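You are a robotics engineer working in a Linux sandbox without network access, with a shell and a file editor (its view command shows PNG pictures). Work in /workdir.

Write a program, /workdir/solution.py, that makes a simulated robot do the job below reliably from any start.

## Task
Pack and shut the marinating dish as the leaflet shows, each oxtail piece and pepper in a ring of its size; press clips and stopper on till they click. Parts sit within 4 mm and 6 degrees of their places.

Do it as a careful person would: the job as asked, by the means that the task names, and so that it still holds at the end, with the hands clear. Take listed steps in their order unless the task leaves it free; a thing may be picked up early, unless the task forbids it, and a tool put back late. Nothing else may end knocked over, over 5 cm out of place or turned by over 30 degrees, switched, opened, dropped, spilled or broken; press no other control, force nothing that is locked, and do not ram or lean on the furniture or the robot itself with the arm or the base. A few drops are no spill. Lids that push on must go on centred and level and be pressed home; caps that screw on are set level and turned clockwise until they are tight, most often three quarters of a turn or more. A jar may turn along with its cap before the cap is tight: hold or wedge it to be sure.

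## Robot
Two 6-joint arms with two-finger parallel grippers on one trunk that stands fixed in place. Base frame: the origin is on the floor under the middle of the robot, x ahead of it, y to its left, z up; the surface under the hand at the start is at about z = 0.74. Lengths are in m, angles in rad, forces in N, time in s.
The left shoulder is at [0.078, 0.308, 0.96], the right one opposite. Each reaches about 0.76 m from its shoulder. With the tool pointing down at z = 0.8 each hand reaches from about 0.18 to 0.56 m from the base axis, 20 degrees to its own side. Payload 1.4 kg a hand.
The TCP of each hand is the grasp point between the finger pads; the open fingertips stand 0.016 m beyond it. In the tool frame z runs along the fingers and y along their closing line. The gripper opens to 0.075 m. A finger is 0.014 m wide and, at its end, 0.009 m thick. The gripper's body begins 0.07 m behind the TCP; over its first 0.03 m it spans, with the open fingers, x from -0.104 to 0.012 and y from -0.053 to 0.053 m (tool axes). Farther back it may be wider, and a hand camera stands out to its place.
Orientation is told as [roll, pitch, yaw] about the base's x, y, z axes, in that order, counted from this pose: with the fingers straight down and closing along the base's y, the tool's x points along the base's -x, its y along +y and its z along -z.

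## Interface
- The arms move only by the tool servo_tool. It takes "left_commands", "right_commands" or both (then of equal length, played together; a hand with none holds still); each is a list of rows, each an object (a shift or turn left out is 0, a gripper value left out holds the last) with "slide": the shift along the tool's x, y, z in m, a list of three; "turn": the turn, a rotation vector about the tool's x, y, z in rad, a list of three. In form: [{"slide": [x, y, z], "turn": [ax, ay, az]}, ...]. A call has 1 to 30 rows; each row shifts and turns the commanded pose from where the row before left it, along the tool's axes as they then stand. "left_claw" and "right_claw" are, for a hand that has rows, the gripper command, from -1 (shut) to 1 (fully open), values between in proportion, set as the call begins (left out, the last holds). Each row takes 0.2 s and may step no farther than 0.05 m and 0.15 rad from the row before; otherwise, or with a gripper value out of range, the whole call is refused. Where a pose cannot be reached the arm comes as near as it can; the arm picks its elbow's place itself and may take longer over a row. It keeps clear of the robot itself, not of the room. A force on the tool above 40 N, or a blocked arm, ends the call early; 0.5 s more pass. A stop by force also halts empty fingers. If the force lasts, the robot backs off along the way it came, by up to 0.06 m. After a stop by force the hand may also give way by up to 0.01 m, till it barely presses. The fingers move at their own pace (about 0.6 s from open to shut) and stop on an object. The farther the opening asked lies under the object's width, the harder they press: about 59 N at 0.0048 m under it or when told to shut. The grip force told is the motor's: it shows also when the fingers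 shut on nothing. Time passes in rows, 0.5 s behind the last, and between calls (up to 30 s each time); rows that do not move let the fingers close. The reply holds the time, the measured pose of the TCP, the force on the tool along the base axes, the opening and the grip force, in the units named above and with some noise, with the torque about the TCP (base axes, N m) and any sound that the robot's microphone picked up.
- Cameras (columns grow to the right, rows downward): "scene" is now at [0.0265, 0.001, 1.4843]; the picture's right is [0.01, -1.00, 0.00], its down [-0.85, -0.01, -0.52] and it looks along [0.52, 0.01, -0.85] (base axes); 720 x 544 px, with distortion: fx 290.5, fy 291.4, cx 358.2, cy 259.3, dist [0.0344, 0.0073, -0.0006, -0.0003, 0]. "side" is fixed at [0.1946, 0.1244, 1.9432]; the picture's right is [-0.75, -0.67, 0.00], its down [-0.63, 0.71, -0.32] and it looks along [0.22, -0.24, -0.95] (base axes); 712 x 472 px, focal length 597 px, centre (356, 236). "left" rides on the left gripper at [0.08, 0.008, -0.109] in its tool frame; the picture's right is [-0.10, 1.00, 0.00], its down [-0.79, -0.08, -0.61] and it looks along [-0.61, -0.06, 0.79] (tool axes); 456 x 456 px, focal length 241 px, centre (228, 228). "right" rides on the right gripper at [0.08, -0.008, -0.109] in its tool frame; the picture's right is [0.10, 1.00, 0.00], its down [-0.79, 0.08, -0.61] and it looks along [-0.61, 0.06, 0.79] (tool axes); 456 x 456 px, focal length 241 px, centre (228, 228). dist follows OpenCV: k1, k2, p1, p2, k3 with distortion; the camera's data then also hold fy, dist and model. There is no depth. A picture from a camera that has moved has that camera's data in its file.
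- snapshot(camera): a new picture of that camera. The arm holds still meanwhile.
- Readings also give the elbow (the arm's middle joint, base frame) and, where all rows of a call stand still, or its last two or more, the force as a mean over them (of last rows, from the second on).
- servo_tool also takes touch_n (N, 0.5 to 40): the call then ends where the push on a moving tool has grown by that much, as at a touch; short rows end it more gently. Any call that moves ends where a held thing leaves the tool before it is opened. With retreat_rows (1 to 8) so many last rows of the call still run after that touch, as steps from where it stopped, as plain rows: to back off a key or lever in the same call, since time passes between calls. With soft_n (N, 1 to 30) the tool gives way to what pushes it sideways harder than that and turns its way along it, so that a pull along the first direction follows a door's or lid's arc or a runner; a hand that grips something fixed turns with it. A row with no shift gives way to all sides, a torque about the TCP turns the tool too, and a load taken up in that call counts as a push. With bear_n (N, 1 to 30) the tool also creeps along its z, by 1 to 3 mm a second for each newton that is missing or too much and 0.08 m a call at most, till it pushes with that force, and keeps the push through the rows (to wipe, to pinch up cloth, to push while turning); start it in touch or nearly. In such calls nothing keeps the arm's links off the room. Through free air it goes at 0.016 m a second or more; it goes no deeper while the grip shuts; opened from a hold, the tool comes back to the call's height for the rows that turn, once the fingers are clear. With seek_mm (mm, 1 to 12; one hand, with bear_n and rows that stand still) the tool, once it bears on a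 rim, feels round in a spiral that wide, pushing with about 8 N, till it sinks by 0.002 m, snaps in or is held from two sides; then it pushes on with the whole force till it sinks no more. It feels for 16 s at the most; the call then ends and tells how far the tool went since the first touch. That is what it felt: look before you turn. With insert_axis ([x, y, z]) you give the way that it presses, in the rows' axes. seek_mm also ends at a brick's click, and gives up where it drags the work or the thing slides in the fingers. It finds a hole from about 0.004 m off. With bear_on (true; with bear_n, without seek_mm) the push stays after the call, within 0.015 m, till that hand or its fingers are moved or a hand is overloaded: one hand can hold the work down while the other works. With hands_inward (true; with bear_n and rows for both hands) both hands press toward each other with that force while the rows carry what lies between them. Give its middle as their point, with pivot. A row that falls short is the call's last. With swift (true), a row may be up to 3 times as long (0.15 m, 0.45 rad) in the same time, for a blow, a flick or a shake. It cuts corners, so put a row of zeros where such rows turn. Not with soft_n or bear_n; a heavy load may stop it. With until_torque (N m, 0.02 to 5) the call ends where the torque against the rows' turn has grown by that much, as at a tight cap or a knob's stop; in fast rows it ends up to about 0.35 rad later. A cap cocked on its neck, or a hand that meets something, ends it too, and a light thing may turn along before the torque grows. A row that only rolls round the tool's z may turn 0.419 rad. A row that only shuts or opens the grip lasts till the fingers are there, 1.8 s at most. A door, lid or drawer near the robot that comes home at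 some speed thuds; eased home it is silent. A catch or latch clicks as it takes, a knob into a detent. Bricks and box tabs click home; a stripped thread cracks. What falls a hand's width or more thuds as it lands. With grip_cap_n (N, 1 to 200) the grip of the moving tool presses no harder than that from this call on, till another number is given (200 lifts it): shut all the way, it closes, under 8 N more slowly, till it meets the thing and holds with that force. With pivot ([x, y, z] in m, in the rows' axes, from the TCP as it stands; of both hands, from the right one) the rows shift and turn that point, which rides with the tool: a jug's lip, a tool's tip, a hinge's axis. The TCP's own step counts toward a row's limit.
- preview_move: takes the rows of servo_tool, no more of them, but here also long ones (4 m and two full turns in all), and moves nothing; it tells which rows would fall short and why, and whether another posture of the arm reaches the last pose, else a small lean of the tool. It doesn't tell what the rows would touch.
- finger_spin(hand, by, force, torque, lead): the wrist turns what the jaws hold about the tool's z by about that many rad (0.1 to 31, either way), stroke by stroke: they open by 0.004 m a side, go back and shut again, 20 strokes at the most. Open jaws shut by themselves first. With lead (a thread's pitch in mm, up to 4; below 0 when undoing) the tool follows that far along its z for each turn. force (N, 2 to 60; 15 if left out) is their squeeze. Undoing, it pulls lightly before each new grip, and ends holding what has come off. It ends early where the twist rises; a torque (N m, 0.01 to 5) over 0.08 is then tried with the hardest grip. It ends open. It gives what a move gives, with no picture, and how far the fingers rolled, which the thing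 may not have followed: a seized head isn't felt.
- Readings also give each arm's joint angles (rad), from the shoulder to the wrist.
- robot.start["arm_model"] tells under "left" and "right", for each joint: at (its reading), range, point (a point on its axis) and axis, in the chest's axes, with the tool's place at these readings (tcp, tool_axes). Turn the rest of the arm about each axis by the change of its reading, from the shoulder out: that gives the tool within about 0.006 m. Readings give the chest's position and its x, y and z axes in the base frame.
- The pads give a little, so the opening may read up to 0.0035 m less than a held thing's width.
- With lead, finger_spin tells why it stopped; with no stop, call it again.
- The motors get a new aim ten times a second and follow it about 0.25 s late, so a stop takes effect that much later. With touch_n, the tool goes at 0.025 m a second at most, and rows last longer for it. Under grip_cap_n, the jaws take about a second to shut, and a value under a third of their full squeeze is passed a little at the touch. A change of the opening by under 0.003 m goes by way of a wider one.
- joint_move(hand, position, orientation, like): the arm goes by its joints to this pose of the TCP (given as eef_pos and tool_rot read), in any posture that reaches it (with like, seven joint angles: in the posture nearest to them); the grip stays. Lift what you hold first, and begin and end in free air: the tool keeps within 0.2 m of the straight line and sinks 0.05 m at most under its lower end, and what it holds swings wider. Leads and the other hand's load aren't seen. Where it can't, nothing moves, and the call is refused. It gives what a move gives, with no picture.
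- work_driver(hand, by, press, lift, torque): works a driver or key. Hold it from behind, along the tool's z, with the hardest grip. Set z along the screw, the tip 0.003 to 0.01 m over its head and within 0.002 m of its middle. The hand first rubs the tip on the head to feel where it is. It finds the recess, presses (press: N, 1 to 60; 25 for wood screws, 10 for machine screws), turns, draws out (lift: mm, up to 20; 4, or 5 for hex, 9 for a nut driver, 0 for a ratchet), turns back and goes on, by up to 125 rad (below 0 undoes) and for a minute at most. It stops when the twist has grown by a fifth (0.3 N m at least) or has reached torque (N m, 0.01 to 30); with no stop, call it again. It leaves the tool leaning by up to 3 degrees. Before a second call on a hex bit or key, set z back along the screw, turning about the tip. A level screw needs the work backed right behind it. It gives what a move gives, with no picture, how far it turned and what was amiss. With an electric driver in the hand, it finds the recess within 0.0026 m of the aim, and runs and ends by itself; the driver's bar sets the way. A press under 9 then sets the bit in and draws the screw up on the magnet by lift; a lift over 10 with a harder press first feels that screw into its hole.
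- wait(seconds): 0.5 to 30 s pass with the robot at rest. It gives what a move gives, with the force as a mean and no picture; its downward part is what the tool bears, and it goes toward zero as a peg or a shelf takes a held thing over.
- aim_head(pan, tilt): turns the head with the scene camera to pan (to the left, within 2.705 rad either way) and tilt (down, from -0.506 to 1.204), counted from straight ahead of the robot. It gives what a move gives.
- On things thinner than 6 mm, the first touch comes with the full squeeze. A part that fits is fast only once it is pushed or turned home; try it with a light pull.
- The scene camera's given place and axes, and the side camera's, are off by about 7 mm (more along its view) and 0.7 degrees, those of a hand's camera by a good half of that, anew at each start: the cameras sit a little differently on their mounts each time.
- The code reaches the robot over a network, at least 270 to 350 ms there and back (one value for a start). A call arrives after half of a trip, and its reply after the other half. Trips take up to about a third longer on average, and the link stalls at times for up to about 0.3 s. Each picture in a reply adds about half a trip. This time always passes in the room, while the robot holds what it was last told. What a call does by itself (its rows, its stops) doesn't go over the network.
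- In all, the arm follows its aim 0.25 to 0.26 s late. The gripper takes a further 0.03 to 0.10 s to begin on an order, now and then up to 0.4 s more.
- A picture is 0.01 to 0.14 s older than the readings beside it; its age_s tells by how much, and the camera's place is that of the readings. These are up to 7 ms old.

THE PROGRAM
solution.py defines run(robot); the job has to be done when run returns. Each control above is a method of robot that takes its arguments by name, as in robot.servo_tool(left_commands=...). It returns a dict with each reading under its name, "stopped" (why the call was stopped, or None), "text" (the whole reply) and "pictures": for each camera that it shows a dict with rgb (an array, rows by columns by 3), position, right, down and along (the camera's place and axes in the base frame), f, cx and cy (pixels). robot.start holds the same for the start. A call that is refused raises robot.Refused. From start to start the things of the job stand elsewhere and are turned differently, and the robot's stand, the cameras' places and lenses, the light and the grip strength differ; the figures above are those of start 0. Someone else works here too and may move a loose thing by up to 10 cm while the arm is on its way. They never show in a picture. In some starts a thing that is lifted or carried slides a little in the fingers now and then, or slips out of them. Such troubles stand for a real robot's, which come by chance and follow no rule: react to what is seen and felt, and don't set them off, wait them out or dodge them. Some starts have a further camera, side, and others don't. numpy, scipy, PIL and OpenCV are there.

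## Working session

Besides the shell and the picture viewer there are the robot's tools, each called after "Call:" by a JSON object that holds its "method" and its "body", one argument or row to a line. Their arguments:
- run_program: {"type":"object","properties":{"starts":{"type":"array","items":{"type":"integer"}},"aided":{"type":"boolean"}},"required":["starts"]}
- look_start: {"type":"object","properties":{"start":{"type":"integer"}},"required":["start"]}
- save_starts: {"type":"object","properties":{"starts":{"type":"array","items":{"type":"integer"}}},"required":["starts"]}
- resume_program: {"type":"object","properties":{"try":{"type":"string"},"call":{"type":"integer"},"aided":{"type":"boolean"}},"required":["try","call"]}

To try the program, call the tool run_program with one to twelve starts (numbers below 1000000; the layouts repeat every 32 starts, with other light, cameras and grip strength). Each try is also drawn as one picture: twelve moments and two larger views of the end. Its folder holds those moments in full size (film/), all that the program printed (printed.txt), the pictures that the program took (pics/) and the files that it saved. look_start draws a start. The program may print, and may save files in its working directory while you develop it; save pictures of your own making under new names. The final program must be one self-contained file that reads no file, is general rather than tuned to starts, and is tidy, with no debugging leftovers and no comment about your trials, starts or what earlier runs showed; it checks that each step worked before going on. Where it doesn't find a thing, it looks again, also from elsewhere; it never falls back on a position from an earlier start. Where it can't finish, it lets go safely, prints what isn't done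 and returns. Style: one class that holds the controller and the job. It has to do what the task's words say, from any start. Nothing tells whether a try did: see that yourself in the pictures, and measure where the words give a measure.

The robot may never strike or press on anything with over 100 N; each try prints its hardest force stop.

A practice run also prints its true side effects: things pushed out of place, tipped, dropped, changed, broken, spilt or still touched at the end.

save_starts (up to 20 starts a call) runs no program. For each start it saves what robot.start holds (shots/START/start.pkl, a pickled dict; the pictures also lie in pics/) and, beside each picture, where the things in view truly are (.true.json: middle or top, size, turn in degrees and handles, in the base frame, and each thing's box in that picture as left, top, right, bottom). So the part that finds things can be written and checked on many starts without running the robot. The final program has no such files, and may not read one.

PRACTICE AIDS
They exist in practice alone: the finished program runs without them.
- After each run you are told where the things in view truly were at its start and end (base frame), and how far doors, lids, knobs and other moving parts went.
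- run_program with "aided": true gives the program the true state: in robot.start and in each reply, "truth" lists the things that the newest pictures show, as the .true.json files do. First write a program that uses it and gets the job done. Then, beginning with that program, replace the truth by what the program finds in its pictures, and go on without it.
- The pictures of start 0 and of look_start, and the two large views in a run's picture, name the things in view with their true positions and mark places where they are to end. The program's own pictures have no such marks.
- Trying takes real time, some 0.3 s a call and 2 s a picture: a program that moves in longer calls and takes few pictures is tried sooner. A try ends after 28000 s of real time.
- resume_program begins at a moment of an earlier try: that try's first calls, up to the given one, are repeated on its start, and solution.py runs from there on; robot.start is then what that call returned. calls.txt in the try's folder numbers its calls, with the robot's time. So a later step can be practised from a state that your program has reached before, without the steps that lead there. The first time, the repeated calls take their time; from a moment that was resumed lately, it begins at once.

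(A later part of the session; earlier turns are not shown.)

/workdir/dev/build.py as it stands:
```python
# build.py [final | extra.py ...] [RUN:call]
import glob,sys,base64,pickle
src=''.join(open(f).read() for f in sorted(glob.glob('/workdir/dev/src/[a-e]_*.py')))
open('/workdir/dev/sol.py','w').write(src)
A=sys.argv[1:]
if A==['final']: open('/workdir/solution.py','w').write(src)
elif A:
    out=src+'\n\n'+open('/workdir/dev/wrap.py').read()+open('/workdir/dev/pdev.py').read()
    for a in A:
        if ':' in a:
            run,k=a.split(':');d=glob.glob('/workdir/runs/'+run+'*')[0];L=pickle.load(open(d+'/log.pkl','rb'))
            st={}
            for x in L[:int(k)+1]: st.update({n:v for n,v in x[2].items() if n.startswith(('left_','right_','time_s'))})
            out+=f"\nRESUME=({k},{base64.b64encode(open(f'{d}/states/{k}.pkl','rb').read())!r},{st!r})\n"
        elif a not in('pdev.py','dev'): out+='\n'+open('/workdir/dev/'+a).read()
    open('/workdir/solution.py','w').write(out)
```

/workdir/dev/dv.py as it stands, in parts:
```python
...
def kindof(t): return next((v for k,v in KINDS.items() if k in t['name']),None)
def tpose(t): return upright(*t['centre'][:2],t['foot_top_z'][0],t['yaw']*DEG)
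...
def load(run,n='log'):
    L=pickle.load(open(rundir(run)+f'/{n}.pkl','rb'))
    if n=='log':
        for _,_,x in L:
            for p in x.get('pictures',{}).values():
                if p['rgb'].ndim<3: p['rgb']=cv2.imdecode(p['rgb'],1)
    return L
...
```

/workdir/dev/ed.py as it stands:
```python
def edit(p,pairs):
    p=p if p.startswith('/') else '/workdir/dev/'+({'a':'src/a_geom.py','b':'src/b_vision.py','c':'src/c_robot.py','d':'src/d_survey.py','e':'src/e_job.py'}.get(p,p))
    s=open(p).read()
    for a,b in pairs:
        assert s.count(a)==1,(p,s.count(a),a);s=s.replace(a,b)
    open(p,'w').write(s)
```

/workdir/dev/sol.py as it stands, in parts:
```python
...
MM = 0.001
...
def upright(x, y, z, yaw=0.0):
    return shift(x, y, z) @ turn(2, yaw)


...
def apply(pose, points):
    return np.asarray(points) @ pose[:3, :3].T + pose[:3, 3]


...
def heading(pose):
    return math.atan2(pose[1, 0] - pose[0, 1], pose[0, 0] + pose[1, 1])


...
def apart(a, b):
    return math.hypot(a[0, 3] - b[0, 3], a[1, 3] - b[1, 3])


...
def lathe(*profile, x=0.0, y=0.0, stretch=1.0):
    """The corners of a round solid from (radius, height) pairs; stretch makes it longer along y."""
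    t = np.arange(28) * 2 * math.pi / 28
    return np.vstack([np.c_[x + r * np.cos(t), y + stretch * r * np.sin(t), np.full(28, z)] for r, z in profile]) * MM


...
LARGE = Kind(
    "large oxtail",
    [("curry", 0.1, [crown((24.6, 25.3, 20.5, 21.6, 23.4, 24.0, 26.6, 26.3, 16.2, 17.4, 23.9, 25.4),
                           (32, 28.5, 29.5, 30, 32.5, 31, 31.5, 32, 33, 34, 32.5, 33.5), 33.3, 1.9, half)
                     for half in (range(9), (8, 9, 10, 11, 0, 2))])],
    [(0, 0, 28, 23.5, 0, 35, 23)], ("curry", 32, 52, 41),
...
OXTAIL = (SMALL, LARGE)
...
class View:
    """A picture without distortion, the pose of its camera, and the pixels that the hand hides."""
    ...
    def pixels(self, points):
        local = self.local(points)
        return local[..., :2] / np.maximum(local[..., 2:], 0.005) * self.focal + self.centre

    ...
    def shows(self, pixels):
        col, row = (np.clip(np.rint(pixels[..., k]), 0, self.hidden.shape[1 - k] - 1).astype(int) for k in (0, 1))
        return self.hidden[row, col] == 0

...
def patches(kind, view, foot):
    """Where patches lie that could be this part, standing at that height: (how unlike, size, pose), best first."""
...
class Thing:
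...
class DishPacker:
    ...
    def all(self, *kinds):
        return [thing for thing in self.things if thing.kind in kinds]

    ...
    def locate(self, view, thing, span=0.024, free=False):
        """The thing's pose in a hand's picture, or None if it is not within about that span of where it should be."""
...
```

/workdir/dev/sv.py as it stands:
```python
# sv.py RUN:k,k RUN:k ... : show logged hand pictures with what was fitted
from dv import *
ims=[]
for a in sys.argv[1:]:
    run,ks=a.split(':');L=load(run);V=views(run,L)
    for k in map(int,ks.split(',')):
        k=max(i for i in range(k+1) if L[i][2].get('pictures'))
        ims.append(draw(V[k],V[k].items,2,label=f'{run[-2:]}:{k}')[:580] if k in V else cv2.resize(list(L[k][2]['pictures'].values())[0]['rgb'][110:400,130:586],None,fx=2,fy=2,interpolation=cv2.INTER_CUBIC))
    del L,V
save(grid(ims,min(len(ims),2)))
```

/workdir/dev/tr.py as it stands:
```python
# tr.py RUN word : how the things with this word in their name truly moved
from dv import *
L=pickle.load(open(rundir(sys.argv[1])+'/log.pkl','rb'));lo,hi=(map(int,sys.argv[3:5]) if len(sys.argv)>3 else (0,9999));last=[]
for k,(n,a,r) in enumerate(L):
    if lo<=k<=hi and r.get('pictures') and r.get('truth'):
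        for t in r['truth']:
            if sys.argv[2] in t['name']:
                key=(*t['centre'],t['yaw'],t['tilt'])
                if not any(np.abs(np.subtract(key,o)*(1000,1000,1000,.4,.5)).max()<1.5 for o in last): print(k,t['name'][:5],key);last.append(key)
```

View /workdir/dev/img/m.png

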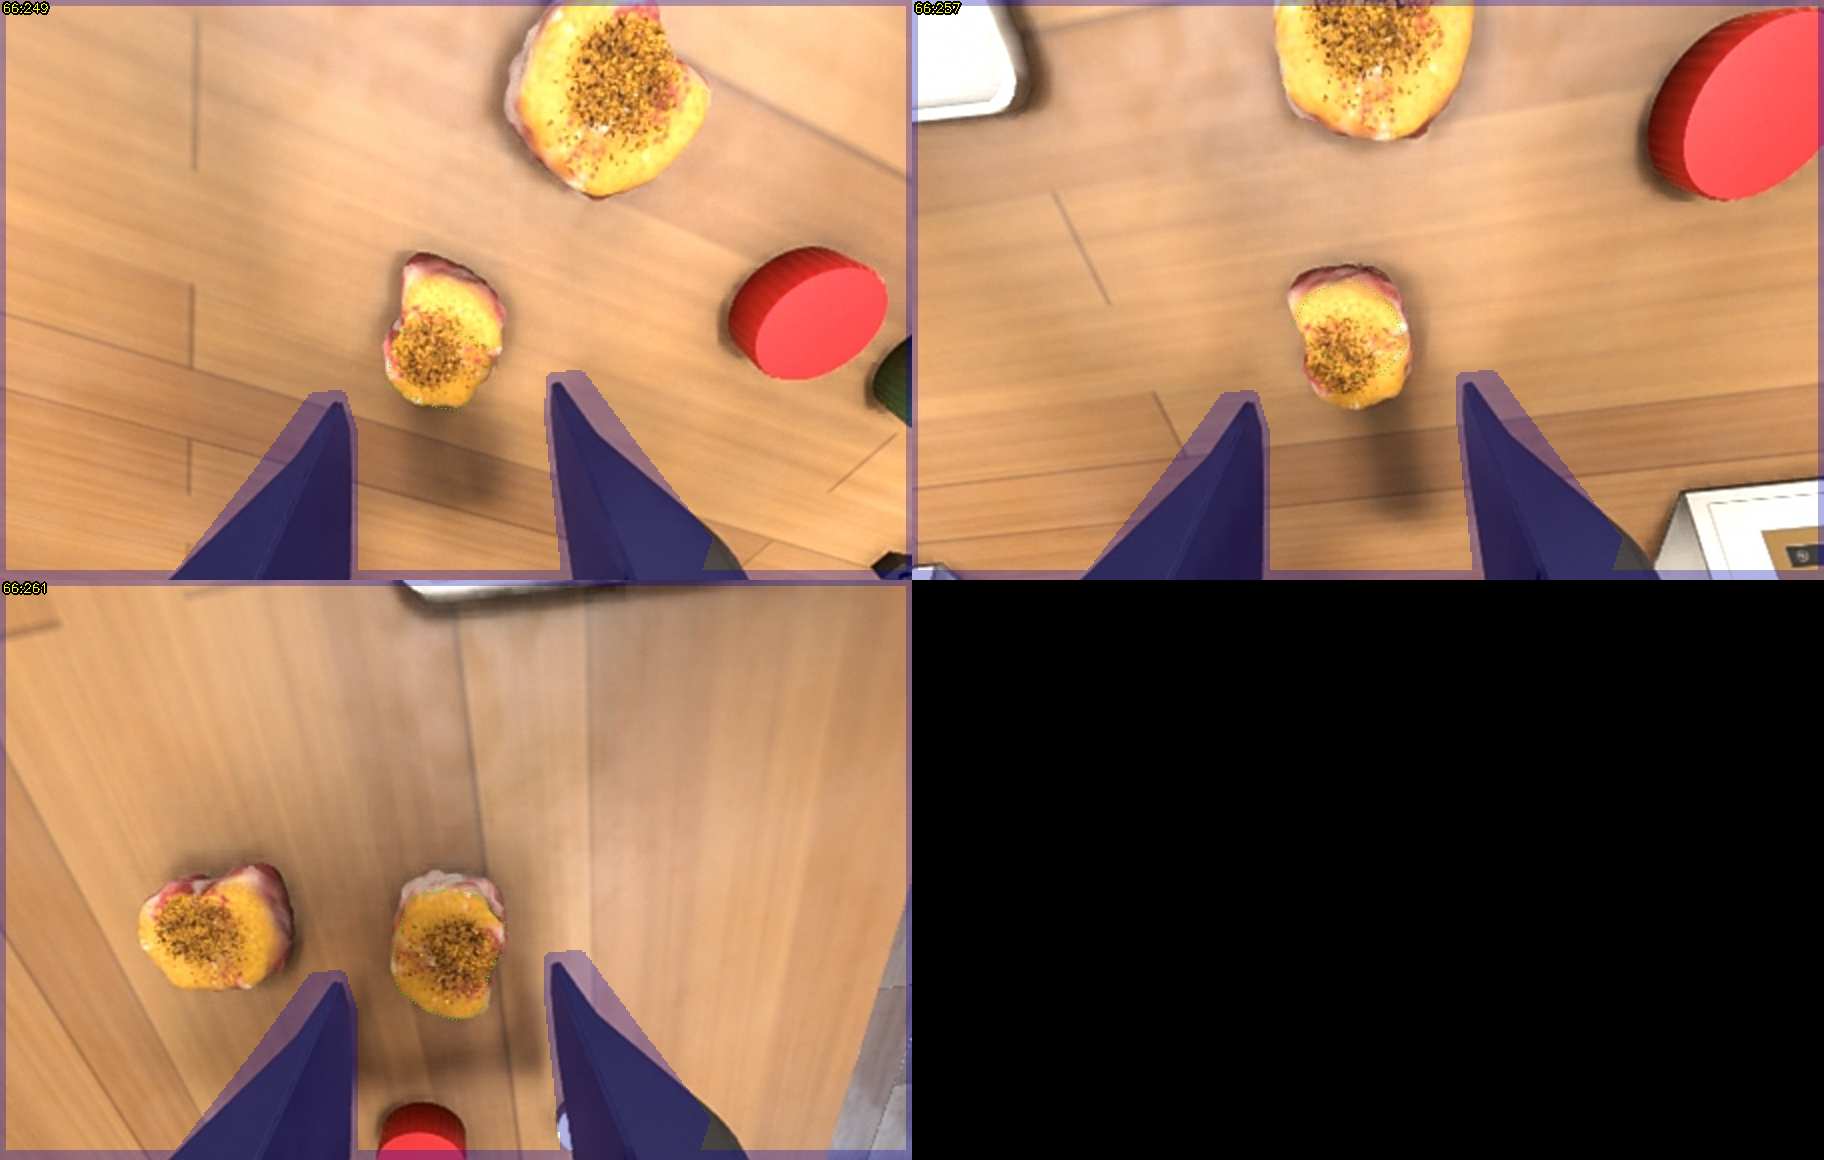

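```bash
cd /workdir/dev; sed -n 275,421p src/b_vision.py | grep -v "^$" | sed -n 1,150p
```

```text
    while score.max() > 0.55:
        foot = CHART[np.unravel_index(score.argmax(), score.shape)] + (0, 0, TABLE)
        score[np.abs(CHART[..., 1] - foot[1]) < 0.4] = 0
        feet.append(foot)
    return feet
def outline(solids, pose, view, spacing=2.5):
    """Points on the outline of these solids: in the part's frame, as pixels, and the way out of the outline."""
    found, hulls = [], []
    for solid in solids:
        depth = view.local(apply(pose, solid))[:, 2]
        if depth.max() <= NEAREST:
            continue
        if depth.min() <= NEAREST:          # cut off what lies behind the camera
            a, b = (k.ravel() for k in np.meshgrid(np.flatnonzero(depth > NEAREST), np.flatnonzero(depth <= NEAREST)))
            cut = solid[a] + (solid[b] - solid[a]) * ((depth[a] - NEAREST) / (depth[a] - depth[b]))[:, None]
            solid = np.vstack([solid[depth > NEAREST], cut])
            depth = view.local(apply(pose, solid))[:, 2]
        corners = view.pixels(apply(pose, solid))
        a = cv2.convexHull(corners.astype(np.float32), returnPoints=False)[:, 0]
        b = np.roll(a, -1)
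        along = corners[b] - corners[a]
        length = np.linalg.norm(along, axis=1) + 1e-9
        normal = np.c_[along[:, 1], -along[:, 0]] / length[:, None]
        ends = np.r_[0, np.cumsum(length)]
        at = np.arange(spacing / 2, ends[-1], spacing)
        edge = np.searchsorted(ends, at) - 1
        t = ((at - ends[edge]) / length[edge])[:, None]
        w = t * depth[a[edge], None] / (t * depth[a[edge], None] + (1 - t) * depth[b[edge], None])
        found.append(np.c_[solid[a[edge]] * (1 - w) + solid[b[edge]] * w, corners[a[edge]] + along[edge] * t,
                           normal[edge], np.full(len(at), len(hulls))])
        hulls.append((normal, (corners[a] * normal).sum(1)))
    found = np.vstack(found + [np.zeros((0, 8))])
    found = found[(np.abs(found[:, 3:5] - view.centre) < 1.5 * view.centre).all(1)]
    for index, (normal, offset) in enumerate(hulls):
        outside = ((found[:, 3:5] + 1.5 * found[:, 5:7]) @ normal.T - offset).max(1) > 0
        found = found[outside | (found[:, 7] == index)]
    return found[:, :3], found[:, 3:5], found[:, 5:7]
def edges(image, pixels, normals, reach):
    """Along each normal, where the colour falls off most steeply, and by how much."""
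    t = np.arange(-reach - 1, reach + 1.01, 0.5)
    profile = sample(image, pixels[:, None] + normals[:, None] * t[:, None])
    fall, t, rows = profile[:, :-4] - profile[:, 4:], t[2:-2], np.arange(len(pixels))
    peak = (fall[:, 1:-1] >= fall[:, :-2]) & (fall[:, 1:-1] > fall[:, 2:])
    best = 1 + (peak * fall[:, 1:-1] * np.exp(-0.5 * (t[1:-1] / reach) ** 2)).argmax(1)
    before, top, after = fall[rows, best - 1], fall[rows, best], fall[rows, best + 1]
    fine = np.clip(0.5 * (before - after) / np.minimum(before - 2 * top + after, -1e-6), -1, 1)
    return t[best] + 0.5 * fine, top * peak[rows, best - 1]
def search(kind, view, guess, span, yaws, pitch):
    """The shift (up to span, in steps of pitch) and turn of the guess whose outline the picture bears out best."""
    ticks = np.arange(-round(span / pitch), round(span / pitch) + 1) * pitch
    shifts = np.array([(x, y, 0.0) for x in ticks for y in ticks])
    blur = max(1.0, 0.5 * pitch * view.focal / np.linalg.norm(guess[:3, 3] - view.camera[:3, 3]))
    total, seen = np.zeros((2, len(yaws), len(shifts)))
    for colour, least, solids in kind.layers:
        image = cv2.GaussianBlur(view.colour(colour), (0, 0), 0.7 * blur)
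        for k, yaw in enumerate(yaws):
            pose = guess @ turn(2, yaw)
            points, pixels, normals = outline(solids, pose, view)
            every = len(points) // 110 + 1
            points, normals = apply(pose, points[::every]), normals[::every] * 1.3 * blur
            for first in range(0, len(shifts) if len(points) > 1 else 0, 4000):
                part = np.s_[first:first + 4000]
                pixels = view.pixels(points + shifts[part, None])
                length = np.minimum(np.linalg.norm(np.gradient(pixels, axis=1), axis=-1), 4 * every) * view.shows(pixels)
                fall = sample(image, pixels - normals) - sample(image, pixels + normals)
                total[k, part] += (np.tanh(fall / (2.5 * least)) * length).sum(1)
                seen[k, part] += length.sum(1)
    if kind.holes is not None and len(view.holes()):
        spots = np.ones(view.hidden.shape, np.uint8)
        spots[tuple(np.rint(view.holes()).astype(int).T[::-1])] = 0
        spots = np.exp(-0.5 * (cv2.distanceTransform(spots, cv2.DIST_L2, 3) / blur) ** 2)
        for k, yaw in enumerate(yaws):
            total[k] += 10 * sample(spots, view.pixels(apply(guess @ turn(2, yaw), kind.holes) + shifts[:, None])).sum(1)
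    score = total / (0.6 * seen + 0.4 * seen.max() + 1)
    k, best = np.unravel_index(score.argmax(), score.shape)
    return shift(*shifts[best]) @ guess @ turn(2, yaws[k])
@dataclass
class Sight:
    pose: np.ndarray
    weight: np.ndarray      # what the picture alone tells of the pose: the inverse of its covariance
    support: float          # the share of the outline in view that has an edge on it
    seen: float             # the share of the outline that is in view
    holes: int
    contrast: float         # how well the colour falls off across the outline, from -1 to 1
    def is_clear(self, kind, spread):
        blur = np.sqrt(np.diag(np.linalg.inv(self.weight + np.diag(np.power(spread, -2.0))))[:2]).max()
        least_seen, most_blur = (0.08, 0.003) if kind in FLAT else (0.5, 0.002)
        return (self.support > 0.45 or self.holes > 9) and self.seen > least_seen and blur < most_blur
def fit(kind, view, guess, spread, reaches=(8, 5, 3, 2), start=None):
    """Fit the pose to the picture; spread is how far the guess may be off, along and about its axes."""
    prior = np.zeros((7, 7))
    prior[:6, :6] = np.diag(np.asarray(spread) ** -2.0) if np.ndim(spread) == 1 else np.linalg.inv(spread)
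    prior[6, 6] = 0.5 ** -2                 # the seventh unknown: how many pixels blur adds to every outline
    pose, fat = guess if start is None else start, 0.0
    for reach in reaches:
        marks, in_view, in_all, contrast = [np.zeros((0, 8))], 0, 1, 0.0
        for colour, least, solids in kind.layers:
            points, pixels, normals = outline(solids, pose, view)
            shown = view.shows(pixels) & view.shows(pixels + 2 * normals) & view.shows(pixels - 2 * normals)
            in_view, in_all = in_view + shown.sum(), in_all + len(shown)
            if shown.any():
                points, pixels, normals = points[shown], pixels[shown], normals[shown]
                offset, fall = edges(view.colour(colour), pixels, normals, reach)
                inside, outside = sample(view.colour(colour), np.array([pixels - 1.5 * normals, pixels + 1.5 * normals]))
                contrast += np.tanh((inside - outside) / (2.5 * least)).sum()
                pixels = pixels + normals * offset[:, None]
                marks.append(np.c_[points, pixels, normals, np.ones(len(points))][(fall > least) & view.shows(pixels)])
        if kind.holes is not None and reach <= 5 and len(view.holes()):
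            gaps = np.linalg.norm(view.holes()[:, None] - view.pixels(apply(pose, kind.holes)), axis=2)
            close = gaps.min(1) < min(reach, 3.5)
            for axis in np.eye(2) * 4:
                marks.append(np.c_[kind.holes[gaps.argmin(1)], view.holes(), np.tile([*axis, 0], (len(gaps), 1))][close])
        points, pixels, normals, is_edge = np.split(np.vstack(marks), [3, 5, 7], axis=1)
        for _ in range(4):
            local = view.local(apply(pose, points))
            miss = ((view.pixels(apply(pose, points)) - pixels) * normals).sum(1) + fat * is_edge[:, 0]
            pull = np.c_[normals, -(normals * local[:, :2]).sum(1) / local[:, 2]] * view.focal / local[:, 2:]
            pull = pull @ view.camera[:3, :3].T @ pose[:3, :3]
            slope = np.c_[pull, np.cross(points, pull), is_edge]
            trust = 0.5 / (1 + (miss / np.linalg.norm(normals, axis=1) / (0.35 * reach)) ** 2)
            weight = slope.T @ (slope * trust[:, None])
            change = -np.linalg.solve(weight + prior, slope.T @ (trust * miss) + prior @ np.r_[between(guess, pose), fat])
            pose, fat = pose @ step(change), fat + change[6]
    weight = weight[:6, :6] - np.outer(weight[:6, 6], weight[6, :6]) / (weight[6, 6] + prior[6, 6])
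    good = np.abs(miss) < 0.75 * reach * np.linalg.norm(normals, axis=1)
    on_edge = is_edge[:, 0] > 0
    return Sight(pose, weight, (good & on_edge).sum() / max(in_view, 12), in_view / in_all, (good & ~on_edge).sum() // 2,
                 contrast / max(in_view, 12))
def fingertips(pictures):
    """The pixels of the two open fingertips, from pictures with different backgrounds."""
    stack = np.stack([cv2.GaussianBlur(rgb[150:270].astype(np.float32), (0, 0), 0.7) for rgb in pictures])
    vivid = cv2.resize(np.median(2 * stack.max(-1) - stack.min(-1), 0), None, fx=4, fy=4, interpolation=cv2.INTER_CUBIC)
    tips = []
    for left in (100, 234):
```

```bash
cd /workdir/dev; cat > h1.py <<'EOF'
# collect close views of loose oxtail
from dv import *
import os
out=[]
for d in sorted(os.listdir('/workdir/runs')):
    if d<'022' or not os.path.exists(f'/workdir/runs/{d}/log.pkl'): continue
    try: L=pickle.load(open(f'/workdir/runs/{d}/log.pkl','rb'))
    except Exception as e: continue
    for k,(n,kw,r) in enumerate(L):
        if 'camera_pose' not in kw or not r.get('truth'): continue
        for a,P in kw.get('items',[]):
            if 'oxtail' in a and P[2,3]<.747:
                t=min((t for t in r['truth'] if kindof(t) in OXTAIL),key=lambda t:apart(tpose(t),P),default=None)
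                if t is None or apart(tpose(t),P)>.04 or np.linalg.norm(kw['tool'][:3,3]-P[:3,3])<.045: continue
                out.append((d,k,r['pictures'][kw['camera']],kw['camera_pose'],kw['hidden'],kw['tool'],P,t['name'],t['tilt']))
    del L
pickle.dump(out,open('oxviews.pkl','wb'));print(len(out),len({o[0] for o in out}))
EOF
python h1.py
```

```text
239 19
```

```bash
cd /workdir/dev; python - <<'EOF'
from ed import edit
edit('b',[('''"curry": (g - b - 0.46, r - g - 0.2, 0.45 + 1.5 * g - r), "grey": (grey,),''','''"curry": (g - b - 0.46, np.maximum(r - g - 0.2, self.smooth[..., 0] / 250 - 1), 0.45 + 1.5 * g - r),
                 "grey": (grey,),''')])
EOF
python build.py; cat > h2.py <<'EOF'
from dv import *
import sol
class S(DishPacker):
    def __init__(s): s.things=[];s.arms={}
s=S();_f=fit;last=[]
def f(*a,**k): last.append(_f(*a,**k));return last[-1]
sol.fit=f
R=[]
for d,k,p,C,H,T,P,name,tilt in pickle.load(open('oxviews.pkl','rb'))[int(sys.argv[1])::2]:
    p=dict(p,rgb=cv2.imdecode(p['rgb'],1) if p['rgb'].ndim<3 else p['rgb']);v=View(p,C);v.hidden=np.unpackbits(H).reshape(456,456);v.tool=T
    sz=[(size,v.shows(v.pixels(apply(pose,lathe((size/2/MM+5,32))))).all()) for _,size,pose in patches(LARGE,v,P[2,3]) if size>.025 and apart(pose,P)<.028]
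    o=[]
    for K in OXTAIL:
        last.clear();q=s.locate(v,Thing(K,upright(*P[:3,3],heading(P)),1.0));b=max(last,key=lambda g:g.contrast);o+=[b.contrast,b.support,b.seen,q is not None]
    R.append((d,k,'large' in name,sz[0] if sz else (0,0),o))
pickle.dump(R,open(f'/tmp/h2_{sys.argv[1]}.pkl','wb'))
EOF
python h2.py 0 & python h2.py 1; wait; python - <<'EOF'
import pickle,numpy as np
R=pickle.load(open('/tmp/h2_0.pkl','rb'))+pickle.load(open('/tmp/h2_1.pkl','rb'))
for big in (0,1):
    r=[x for x in R if x[2]==big];w=[x for x in r if x[3][1]]
    print('large' if big else 'small',len(r),len(w),'size',np.percentile([x[3][0]*1e3 for x in w],[0,2,10,50,90,98,100]).round(1))
    d=[x[4][4]-x[4][0] for x in w];print('  dcontrast',np.percentile(d,[0,2,10,50,90,98,100]).round(2),'own contrast',np.percentile([x[4][4*big] for x in w],[0,2,10,50]).round(2),'wrong clear',np.mean([x[4][7-4*big] for x in w]).round(2),'own clear',np.mean([x[4][3+4*big] for x in w]).round(2))
    d=[x[4][4]-x[4][0] for x in r if not x[3][1]];print('  not whole',np.round(sorted(d),2))
for x in R:
    if x[3][1] and ((x[3][0]>.041)!=x[2] or (x[4][4]>x[4][0])!=x[2]): print(x[0],x[1],x[2],round(x[3][0]*1e3,1),np.round(x[4],2))
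EOF
```

```text
small 49 48 size [32.6 32.9 34.2 35.  36.  36.1 36.4]
  dcontrast [-0.38 -0.36 -0.35 -0.32 -0.27 -0.26 -0.25] own contrast [0.5  0.59 0.65 0.7 ] wrong clear 0.19 own clear 1.0
  not whole [-0.1]
large 190 159 size [42.6 42.9 43.8 44.7 47.  53.7 67.7]
  dcontrast [0.   0.03 0.1  0.24 0.3  0.34 0.36] own contrast [0.45 0.48 0.56 0.72] wrong clear 0.8 own clear 0.97
  not whole [-0.    0.02  0.02  0.09  0.1   0.1   0.12  0.12  0.12  0.17  0.17  0.19
  0.19  0.21  0.23  0.24  0.25  0.25  0.27  0.28  0.28  0.29  0.29  0.29
  0.3   0.3   0.3   0.3   0.32  0.35  0.39]
```

```bash
cd /workdir/dev; grep -n "SETBACK" /workdir/runs/032_start64/notes.txt; grep -B7 -A1 "SETBACK" /workdir/runs/032_start64/notes.txt | grep -v survey | cut -c1-170; echo; grep -B4 "SETBACK the pepper" /workdir/runs/032_start67/notes.txt | cut -c1-170; for r in 64 67 66; do grep INSPECTED /workdir/runs/032_start$r/notes.txt | tail -1 | cut -c1-200; done
```

```text
496:545 1436s SETBACK the fingers have not got the clip
504:558 1472s SETBACK the fingers have not got the clip
512:569 1505s SETBACK the right hand met something on its way down
536 1408s  take False gap 43.9
538 1416s PLAN clip [652.1 -61.3 740.0] right REST [372.0 -484.0 740.0] cost 13.4 w16 face 180 tilt 42 spin 210 skew 52 roll 0  cpu 2.7
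541 1427s    locate clip  sup 0.96 c0.76 seen 0.99 h0 moved [0.3 -0.3 0.1 0.0 -0.0 1.4] err[14.7 3.9 0.1 0.9]
541 1427s    locate stopper NONE sup 0.93 c0.94 seen 0.50 h0 moved [0.7 -0.1 -0.5 -0.0 0.0 0.0] err[15.2 2.3 -0.5 84.7]
542 1430s   lower [36.0] at [-1.6 3.8 36.1] F[-2.3 0.2 0.1] M[-0.4 0.1] lag[2.0 -8.1 -7.3]
544 1434s   lower [13.0 0.0] at [-0.4 -0.3 -7.1] F[2.0 0.6 0.1] M[0.1 0.1] lag[3.9 -7.1 -1.6]
545 1436s SETBACK the fingers have not got the clip
551 1448s PLAN clip [651.7 -61.1 740.0] right REST [388.0 -420.0 740.0] cost 13.5 w16 face 0 tilt -15 spin 255 skew -52 roll -12  cpu 2.8
554 1463s    locate clip  sup 0.95 c0.69 seen 0.94 h0 moved [-1.9 1.0 0.1 0.0 -0.0 -0.2] err[15.8 1.4 0.1 -0.3]
554 1463s    locate stopper  sup 0.98 c0.96 seen 0.98 h0 moved [-0.9 1.2 -0.1 0.0 -0.0 0.0] err[16.4 0.6 -0.1 84.7]
555 1466s   lower [36.0] at [0.6 0.9 43.6] F[-1.8 -1.4 0.5] M[-0.3 -0.2] lag[2.2 -7.0 -7.0]
557 1470s   lower [13.0 0.0] at [-3.3 3.3 -2.4] F[2.2 1.6 1.2] M[0.2 0.9] lag[1.8 -3.8 -3.8]
558 1472s SETBACK the fingers have not got the clip
564 1486s PLAN clip [679.3 -77.6 740.0] right REST [372.0 -484.0 740.0] cost 15.1 w16 face 180 tilt 36 spin 210 skew 26 roll 12  cpu 2.6
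566 1497s    locate clip  sup 0.96 c0.76 seen 0.99 h0 moved [-1.9 3.2 0.4 0.0 0.0 -11.2] err[16.9 1.0 0.4 -0.5]
566 1497s    locate stopper  sup 0.96 c0.96 seen 0.99 h0 moved [-1.0 0.5 -0.5 0.0 0.0 0.0] err[17.3 -0.2 -0.5 84.7]
567 1500s   lower [36.0] at [-6.4 6.0 35.6] F[-5.0 -2.7 -0.5] M[0.3 -0.6] lag[3.0 -5.5 -3.4]
569 1505s   !!  stopped in row 7 (right hand): the arm was blocked; the commanded pose is now the measured one
569 1505s SETBACK the right hand met something on its way down

187 478s  CONFIRM rack True TRUE[0.0 -1.0 0.0 0.0] tilt 0 EST[0.1 -1.0 0.0]
187 478s PLAN pepper [363.3 -304.6 740.0] right seat [447.7 -131.5 753.0] cost 1.8 w31 face 150 tilt 0 spin 60   cpu 0.1
189 483s    locate pepper NONE sup 0.00 c0.00 seen 0.81 h0 moved [9.9 25.0 0.0 0.0 -0.0 0.0] err[-24.7 48.4 0.0 -24.9]
191 486s    locate pepper NONE sup 0.10 c0.13 seen 0.85 h0 moved [-26.4 30.5 0.0 -0.0 0.0 0.0] err[-1.5 20.0 0.0 -24.9]
191 486s SETBACK the pepper is not where it was seen
426 1138s  INSPECTED True est [-0.1 -0.2 -0.1] rack[-1.0 0.0 0.0] la1.4/2.2 la2.2/2.0 la1.0/0.0 la2.2/1.4 sm1.0/2.0 sm0.0/1.0 sc1.0/1.4 sc1.0/1.4
573 1476s  INSPECTED True est [-0.5 0.6 0.0] rack[-0.0 0.0 0.0] la1.4/1.4 la1.0/1.0 la1.4/1.4 la0.5/0.5 sm0.2/0.2 sm2.0/2.0 sc0.6/0.6 sc1.4/1.4
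313 805s  INSPECTED True est [0.0 -0.6 -0.2] rack[-0.0 0.0 0.0] la1.4/1.4 la1.0/1.0 la1.4/1.4 sm0.0/0.0 sm1.0/1.0 sc2.2/2.2 sc2.2/2.2
```

```bash
cd /workdir/dev; sed -n 478,495p /workdir/runs/032_start64/notes.txt | grep -v survey | cut -c1-170; sed -n 513,530p /workdir/runs/032_start64/notes.txt | grep -v survey | cut -c1-170; python tr.py 032_start64 clip 520 600 | cut -c1-100; python tr.py 032_start67 pepper 0 200 | cut -c1-100; python sv.py 032_start64:541,554,566,551
```

```text
524 1377s   aim: tool off [-1.0 -0.2 -7.5 0.0 0.0 -0.0] world [-0.2 -1.0 7.5] TRUE[-0.0 0.5 7.0 0.0] tilt 1 EST[-0.2 -1.0 7.5]
525 1379s   lower [-3.0] at [0.5 2.3 3.4] F[0.1 -1.2 5.3] M[0.5 1.1] lag[0.7 -3.8 -10.3]
526 1381s   lead [430.5 -338.0 817.2] F[-0.7 -0.5 5.4] M[0.1 0.4] lag[-7.5 -6.9 -13.4]
527 1382s   push (2, 0) at [-0.3 1.3 3.4] [0.5 0.1 -0.1] F[-0.4 0.6 3.5] M[0.3 -0.4] lag[-4.2 -6.5 -9.6]
528 1387s   !! snap 
529 1388s   push (1, 2) at [0.1 0.1 -0.3] [0.2 -0.0 0.1] F[-0.7 -0.4 4.4] M[-1.3 1.0] lag[-4.5 -6.5 -9.2]
532 1393s  CONFIRM clip True TRUE[-0.0 0.5 7.0 0.0] tilt 1 EST[0.0 0.0 0.0]
534 1398s PLAN clip [653.5 -61.3 740.0] right REST [372.0 -484.0 740.0] cost 13.7 w16 face 180 tilt 42 spin 210 skew -26 roll 0  cpu 2.7
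536 1408s    locate clip  sup 0.96 c0.77 seen 0.99 h0 moved [1.4 -0.2 0.1 0.0 -0.0 5.1] err[15.1 3.7 0.1 -0.5]
536 1408s    locate stopper  sup 0.94 c0.96 seen 0.99 h0 moved [2.8 0.7 -0.5 0.0 0.0 -0.0] err[15.8 2.0 -0.5 84.7]
536 1408s  take False gap 43.9
538 1416s PLAN clip [652.1 -61.3 740.0] right REST [372.0 -484.0 740.0] cost 13.4 w16 face 180 tilt 42 spin 210 skew 52 roll 0  cpu 2.7
541 1427s    locate clip  sup 0.96 c0.76 seen 0.99 h0 moved [0.3 -0.3 0.1 0.0 -0.0 1.4] err[14.7 3.9 0.1 0.9]
541 1427s    locate stopper NONE sup 0.93 c0.94 seen 0.50 h0 moved [0.7 -0.1 -0.5 -0.0 0.0 0.0] err[15.2 2.3 -0.5 84.7]
542 1430s   lower [36.0] at [-1.6 3.8 36.1] F[-2.3 0.2 0.1] M[-0.4 0.1] lag[2.0 -8.1 -7.3]
544 1434s   lower [13.0 0.0] at [-0.4 -0.3 -7.1] F[2.0 0.6 0.1] M[0.1 0.1] lag[3.9 -7.1 -1.6]
574 1516s PLAN clip [677.9 -81.0 740.0] right REST [372.0 -484.0 740.0] cost 15.4 w16 face 180 tilt 48 spin 210 skew 39 roll 0  cpu 2.8
576 1527s    locate clip  sup 0.97 c0.76 seen 0.99 h0 moved [2.4 -2.8 0.6 0.0 0.0 -0.2] err[16.4 3.4 0.6 0.3]
576 1527s    locate stopper  sup 0.89 c0.95 seen 0.99 h0 moved [0.6 -2.4 -0.6 0.0 0.0 -0.0] err[17.2 2.3 -0.6 84.7]
577 1531s   lower [36.0] at [-2.2 0.5 37.3] F[-2.4 -1.0 -0.4] M[0.2 -0.3] lag[4.4 -5.5 -2.9]
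579 1535s   lower [13.0 0.0] at [-1.5 -1.2 -2.9] F[0.5 0.3 -0.7] M[-0.3 -0.2] lag[6.1 -4.8 1.2]
580 1537s  take True gap 15.0
582 1539s    hold sup 0.48 c0.38 seen 0.37 h0 gap 15.0 moved [-0.0 0.0 2.1 0.0 0.0 1.0] err[5.7 6.3 0.4 -1.7]
584 1546s    hold sup 0.35 c0.28 seen 0.30 h0 gap 15.0 moved [-0.0 -0.0 -0.0 0.0 0.0 0.0] err[4.7 -8.1 -0.8 -2.0]
584 1546s   aim: tool off [-33.9 5.1 -34.5 0.0 0.6 0.0] world [-5.1 3.0 48.3] 
585 1550s   lower [13.0] at [1.3 -0.9 14.6] F[1.1 0.1 0.7] M[0.1 0.2] lag[3.9 -1.9 -1.5]
587 1556s    home 2 at [0.1 -0.7 -0.9] F[-0.8 -1.4 -1.3] M[0.3 0.2] lag[4.2 -3.4 1.3]
592 1571s    home 1 at [-0.0 -0.0 -0.6] F[0.5 -0.1 -1.1] M[-0.1 0.2] lag[4.3 -3.7 1.2]
592 1571s   touch 8 h -1.0 at [-0.0 -0.0 -0.5] F[0.5 -0.1 -1.1] M[-0.1 0.2] lag[4.3 -3.7 1.2]
594 1575s  CONFIRM clip False 
594 1575s PLAN clip [372.0 -484.0 740.0] right seat [431.4 -60.1 786.0] cost 2.2 w37 face 90 tilt 0 spin 180   cpu 0.3
596 1580s    locate clip  sup 0.94 c0.71 seen 0.99 h0 moved [-9.9 -0.4 -0.2 0.0 -0.0 0.8] err[13.4 -2.8 -0.2 -0.3]
522 lid c (0.65, -0.311, 0.751, -35.0, 0)
522 lid c (0.417, -0.339, 0.82, -89.0, 1)
522 lid c (0.637, -0.065, 0.751, -76.0, 0)
522 lid c (0.493, -0.339, 0.799, -90.0, 0)
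524 lid c (0.417, -0.34, 0.806, -90.0, 1)
534 lid c (0.417, -0.339, 0.799, -90.0, 0)
550 lid c (0.638, -0.063, 0.751, -75.0, 0)
563 lid c (0.661, -0.082, 0.751, -153.0, 0)
573 lid c (0.663, -0.081, 0.751, -154.0, 0)
582 lid c (0.672, -0.086, 0.8, -112.0, 1)
584 lid c (0.362, -0.473, 0.801, -58.0, 1)
596 lid c (0.367, -0.476, 0.751, -59.0, 0)
0 scotc (0.593, -0.16, 0.756, 77.0, 0)
0 scotc (0.372, -0.308, 0.756, -16.0, 0)
189 scotc (0.364, -0.365, 0.756, -17.0, 0)
```

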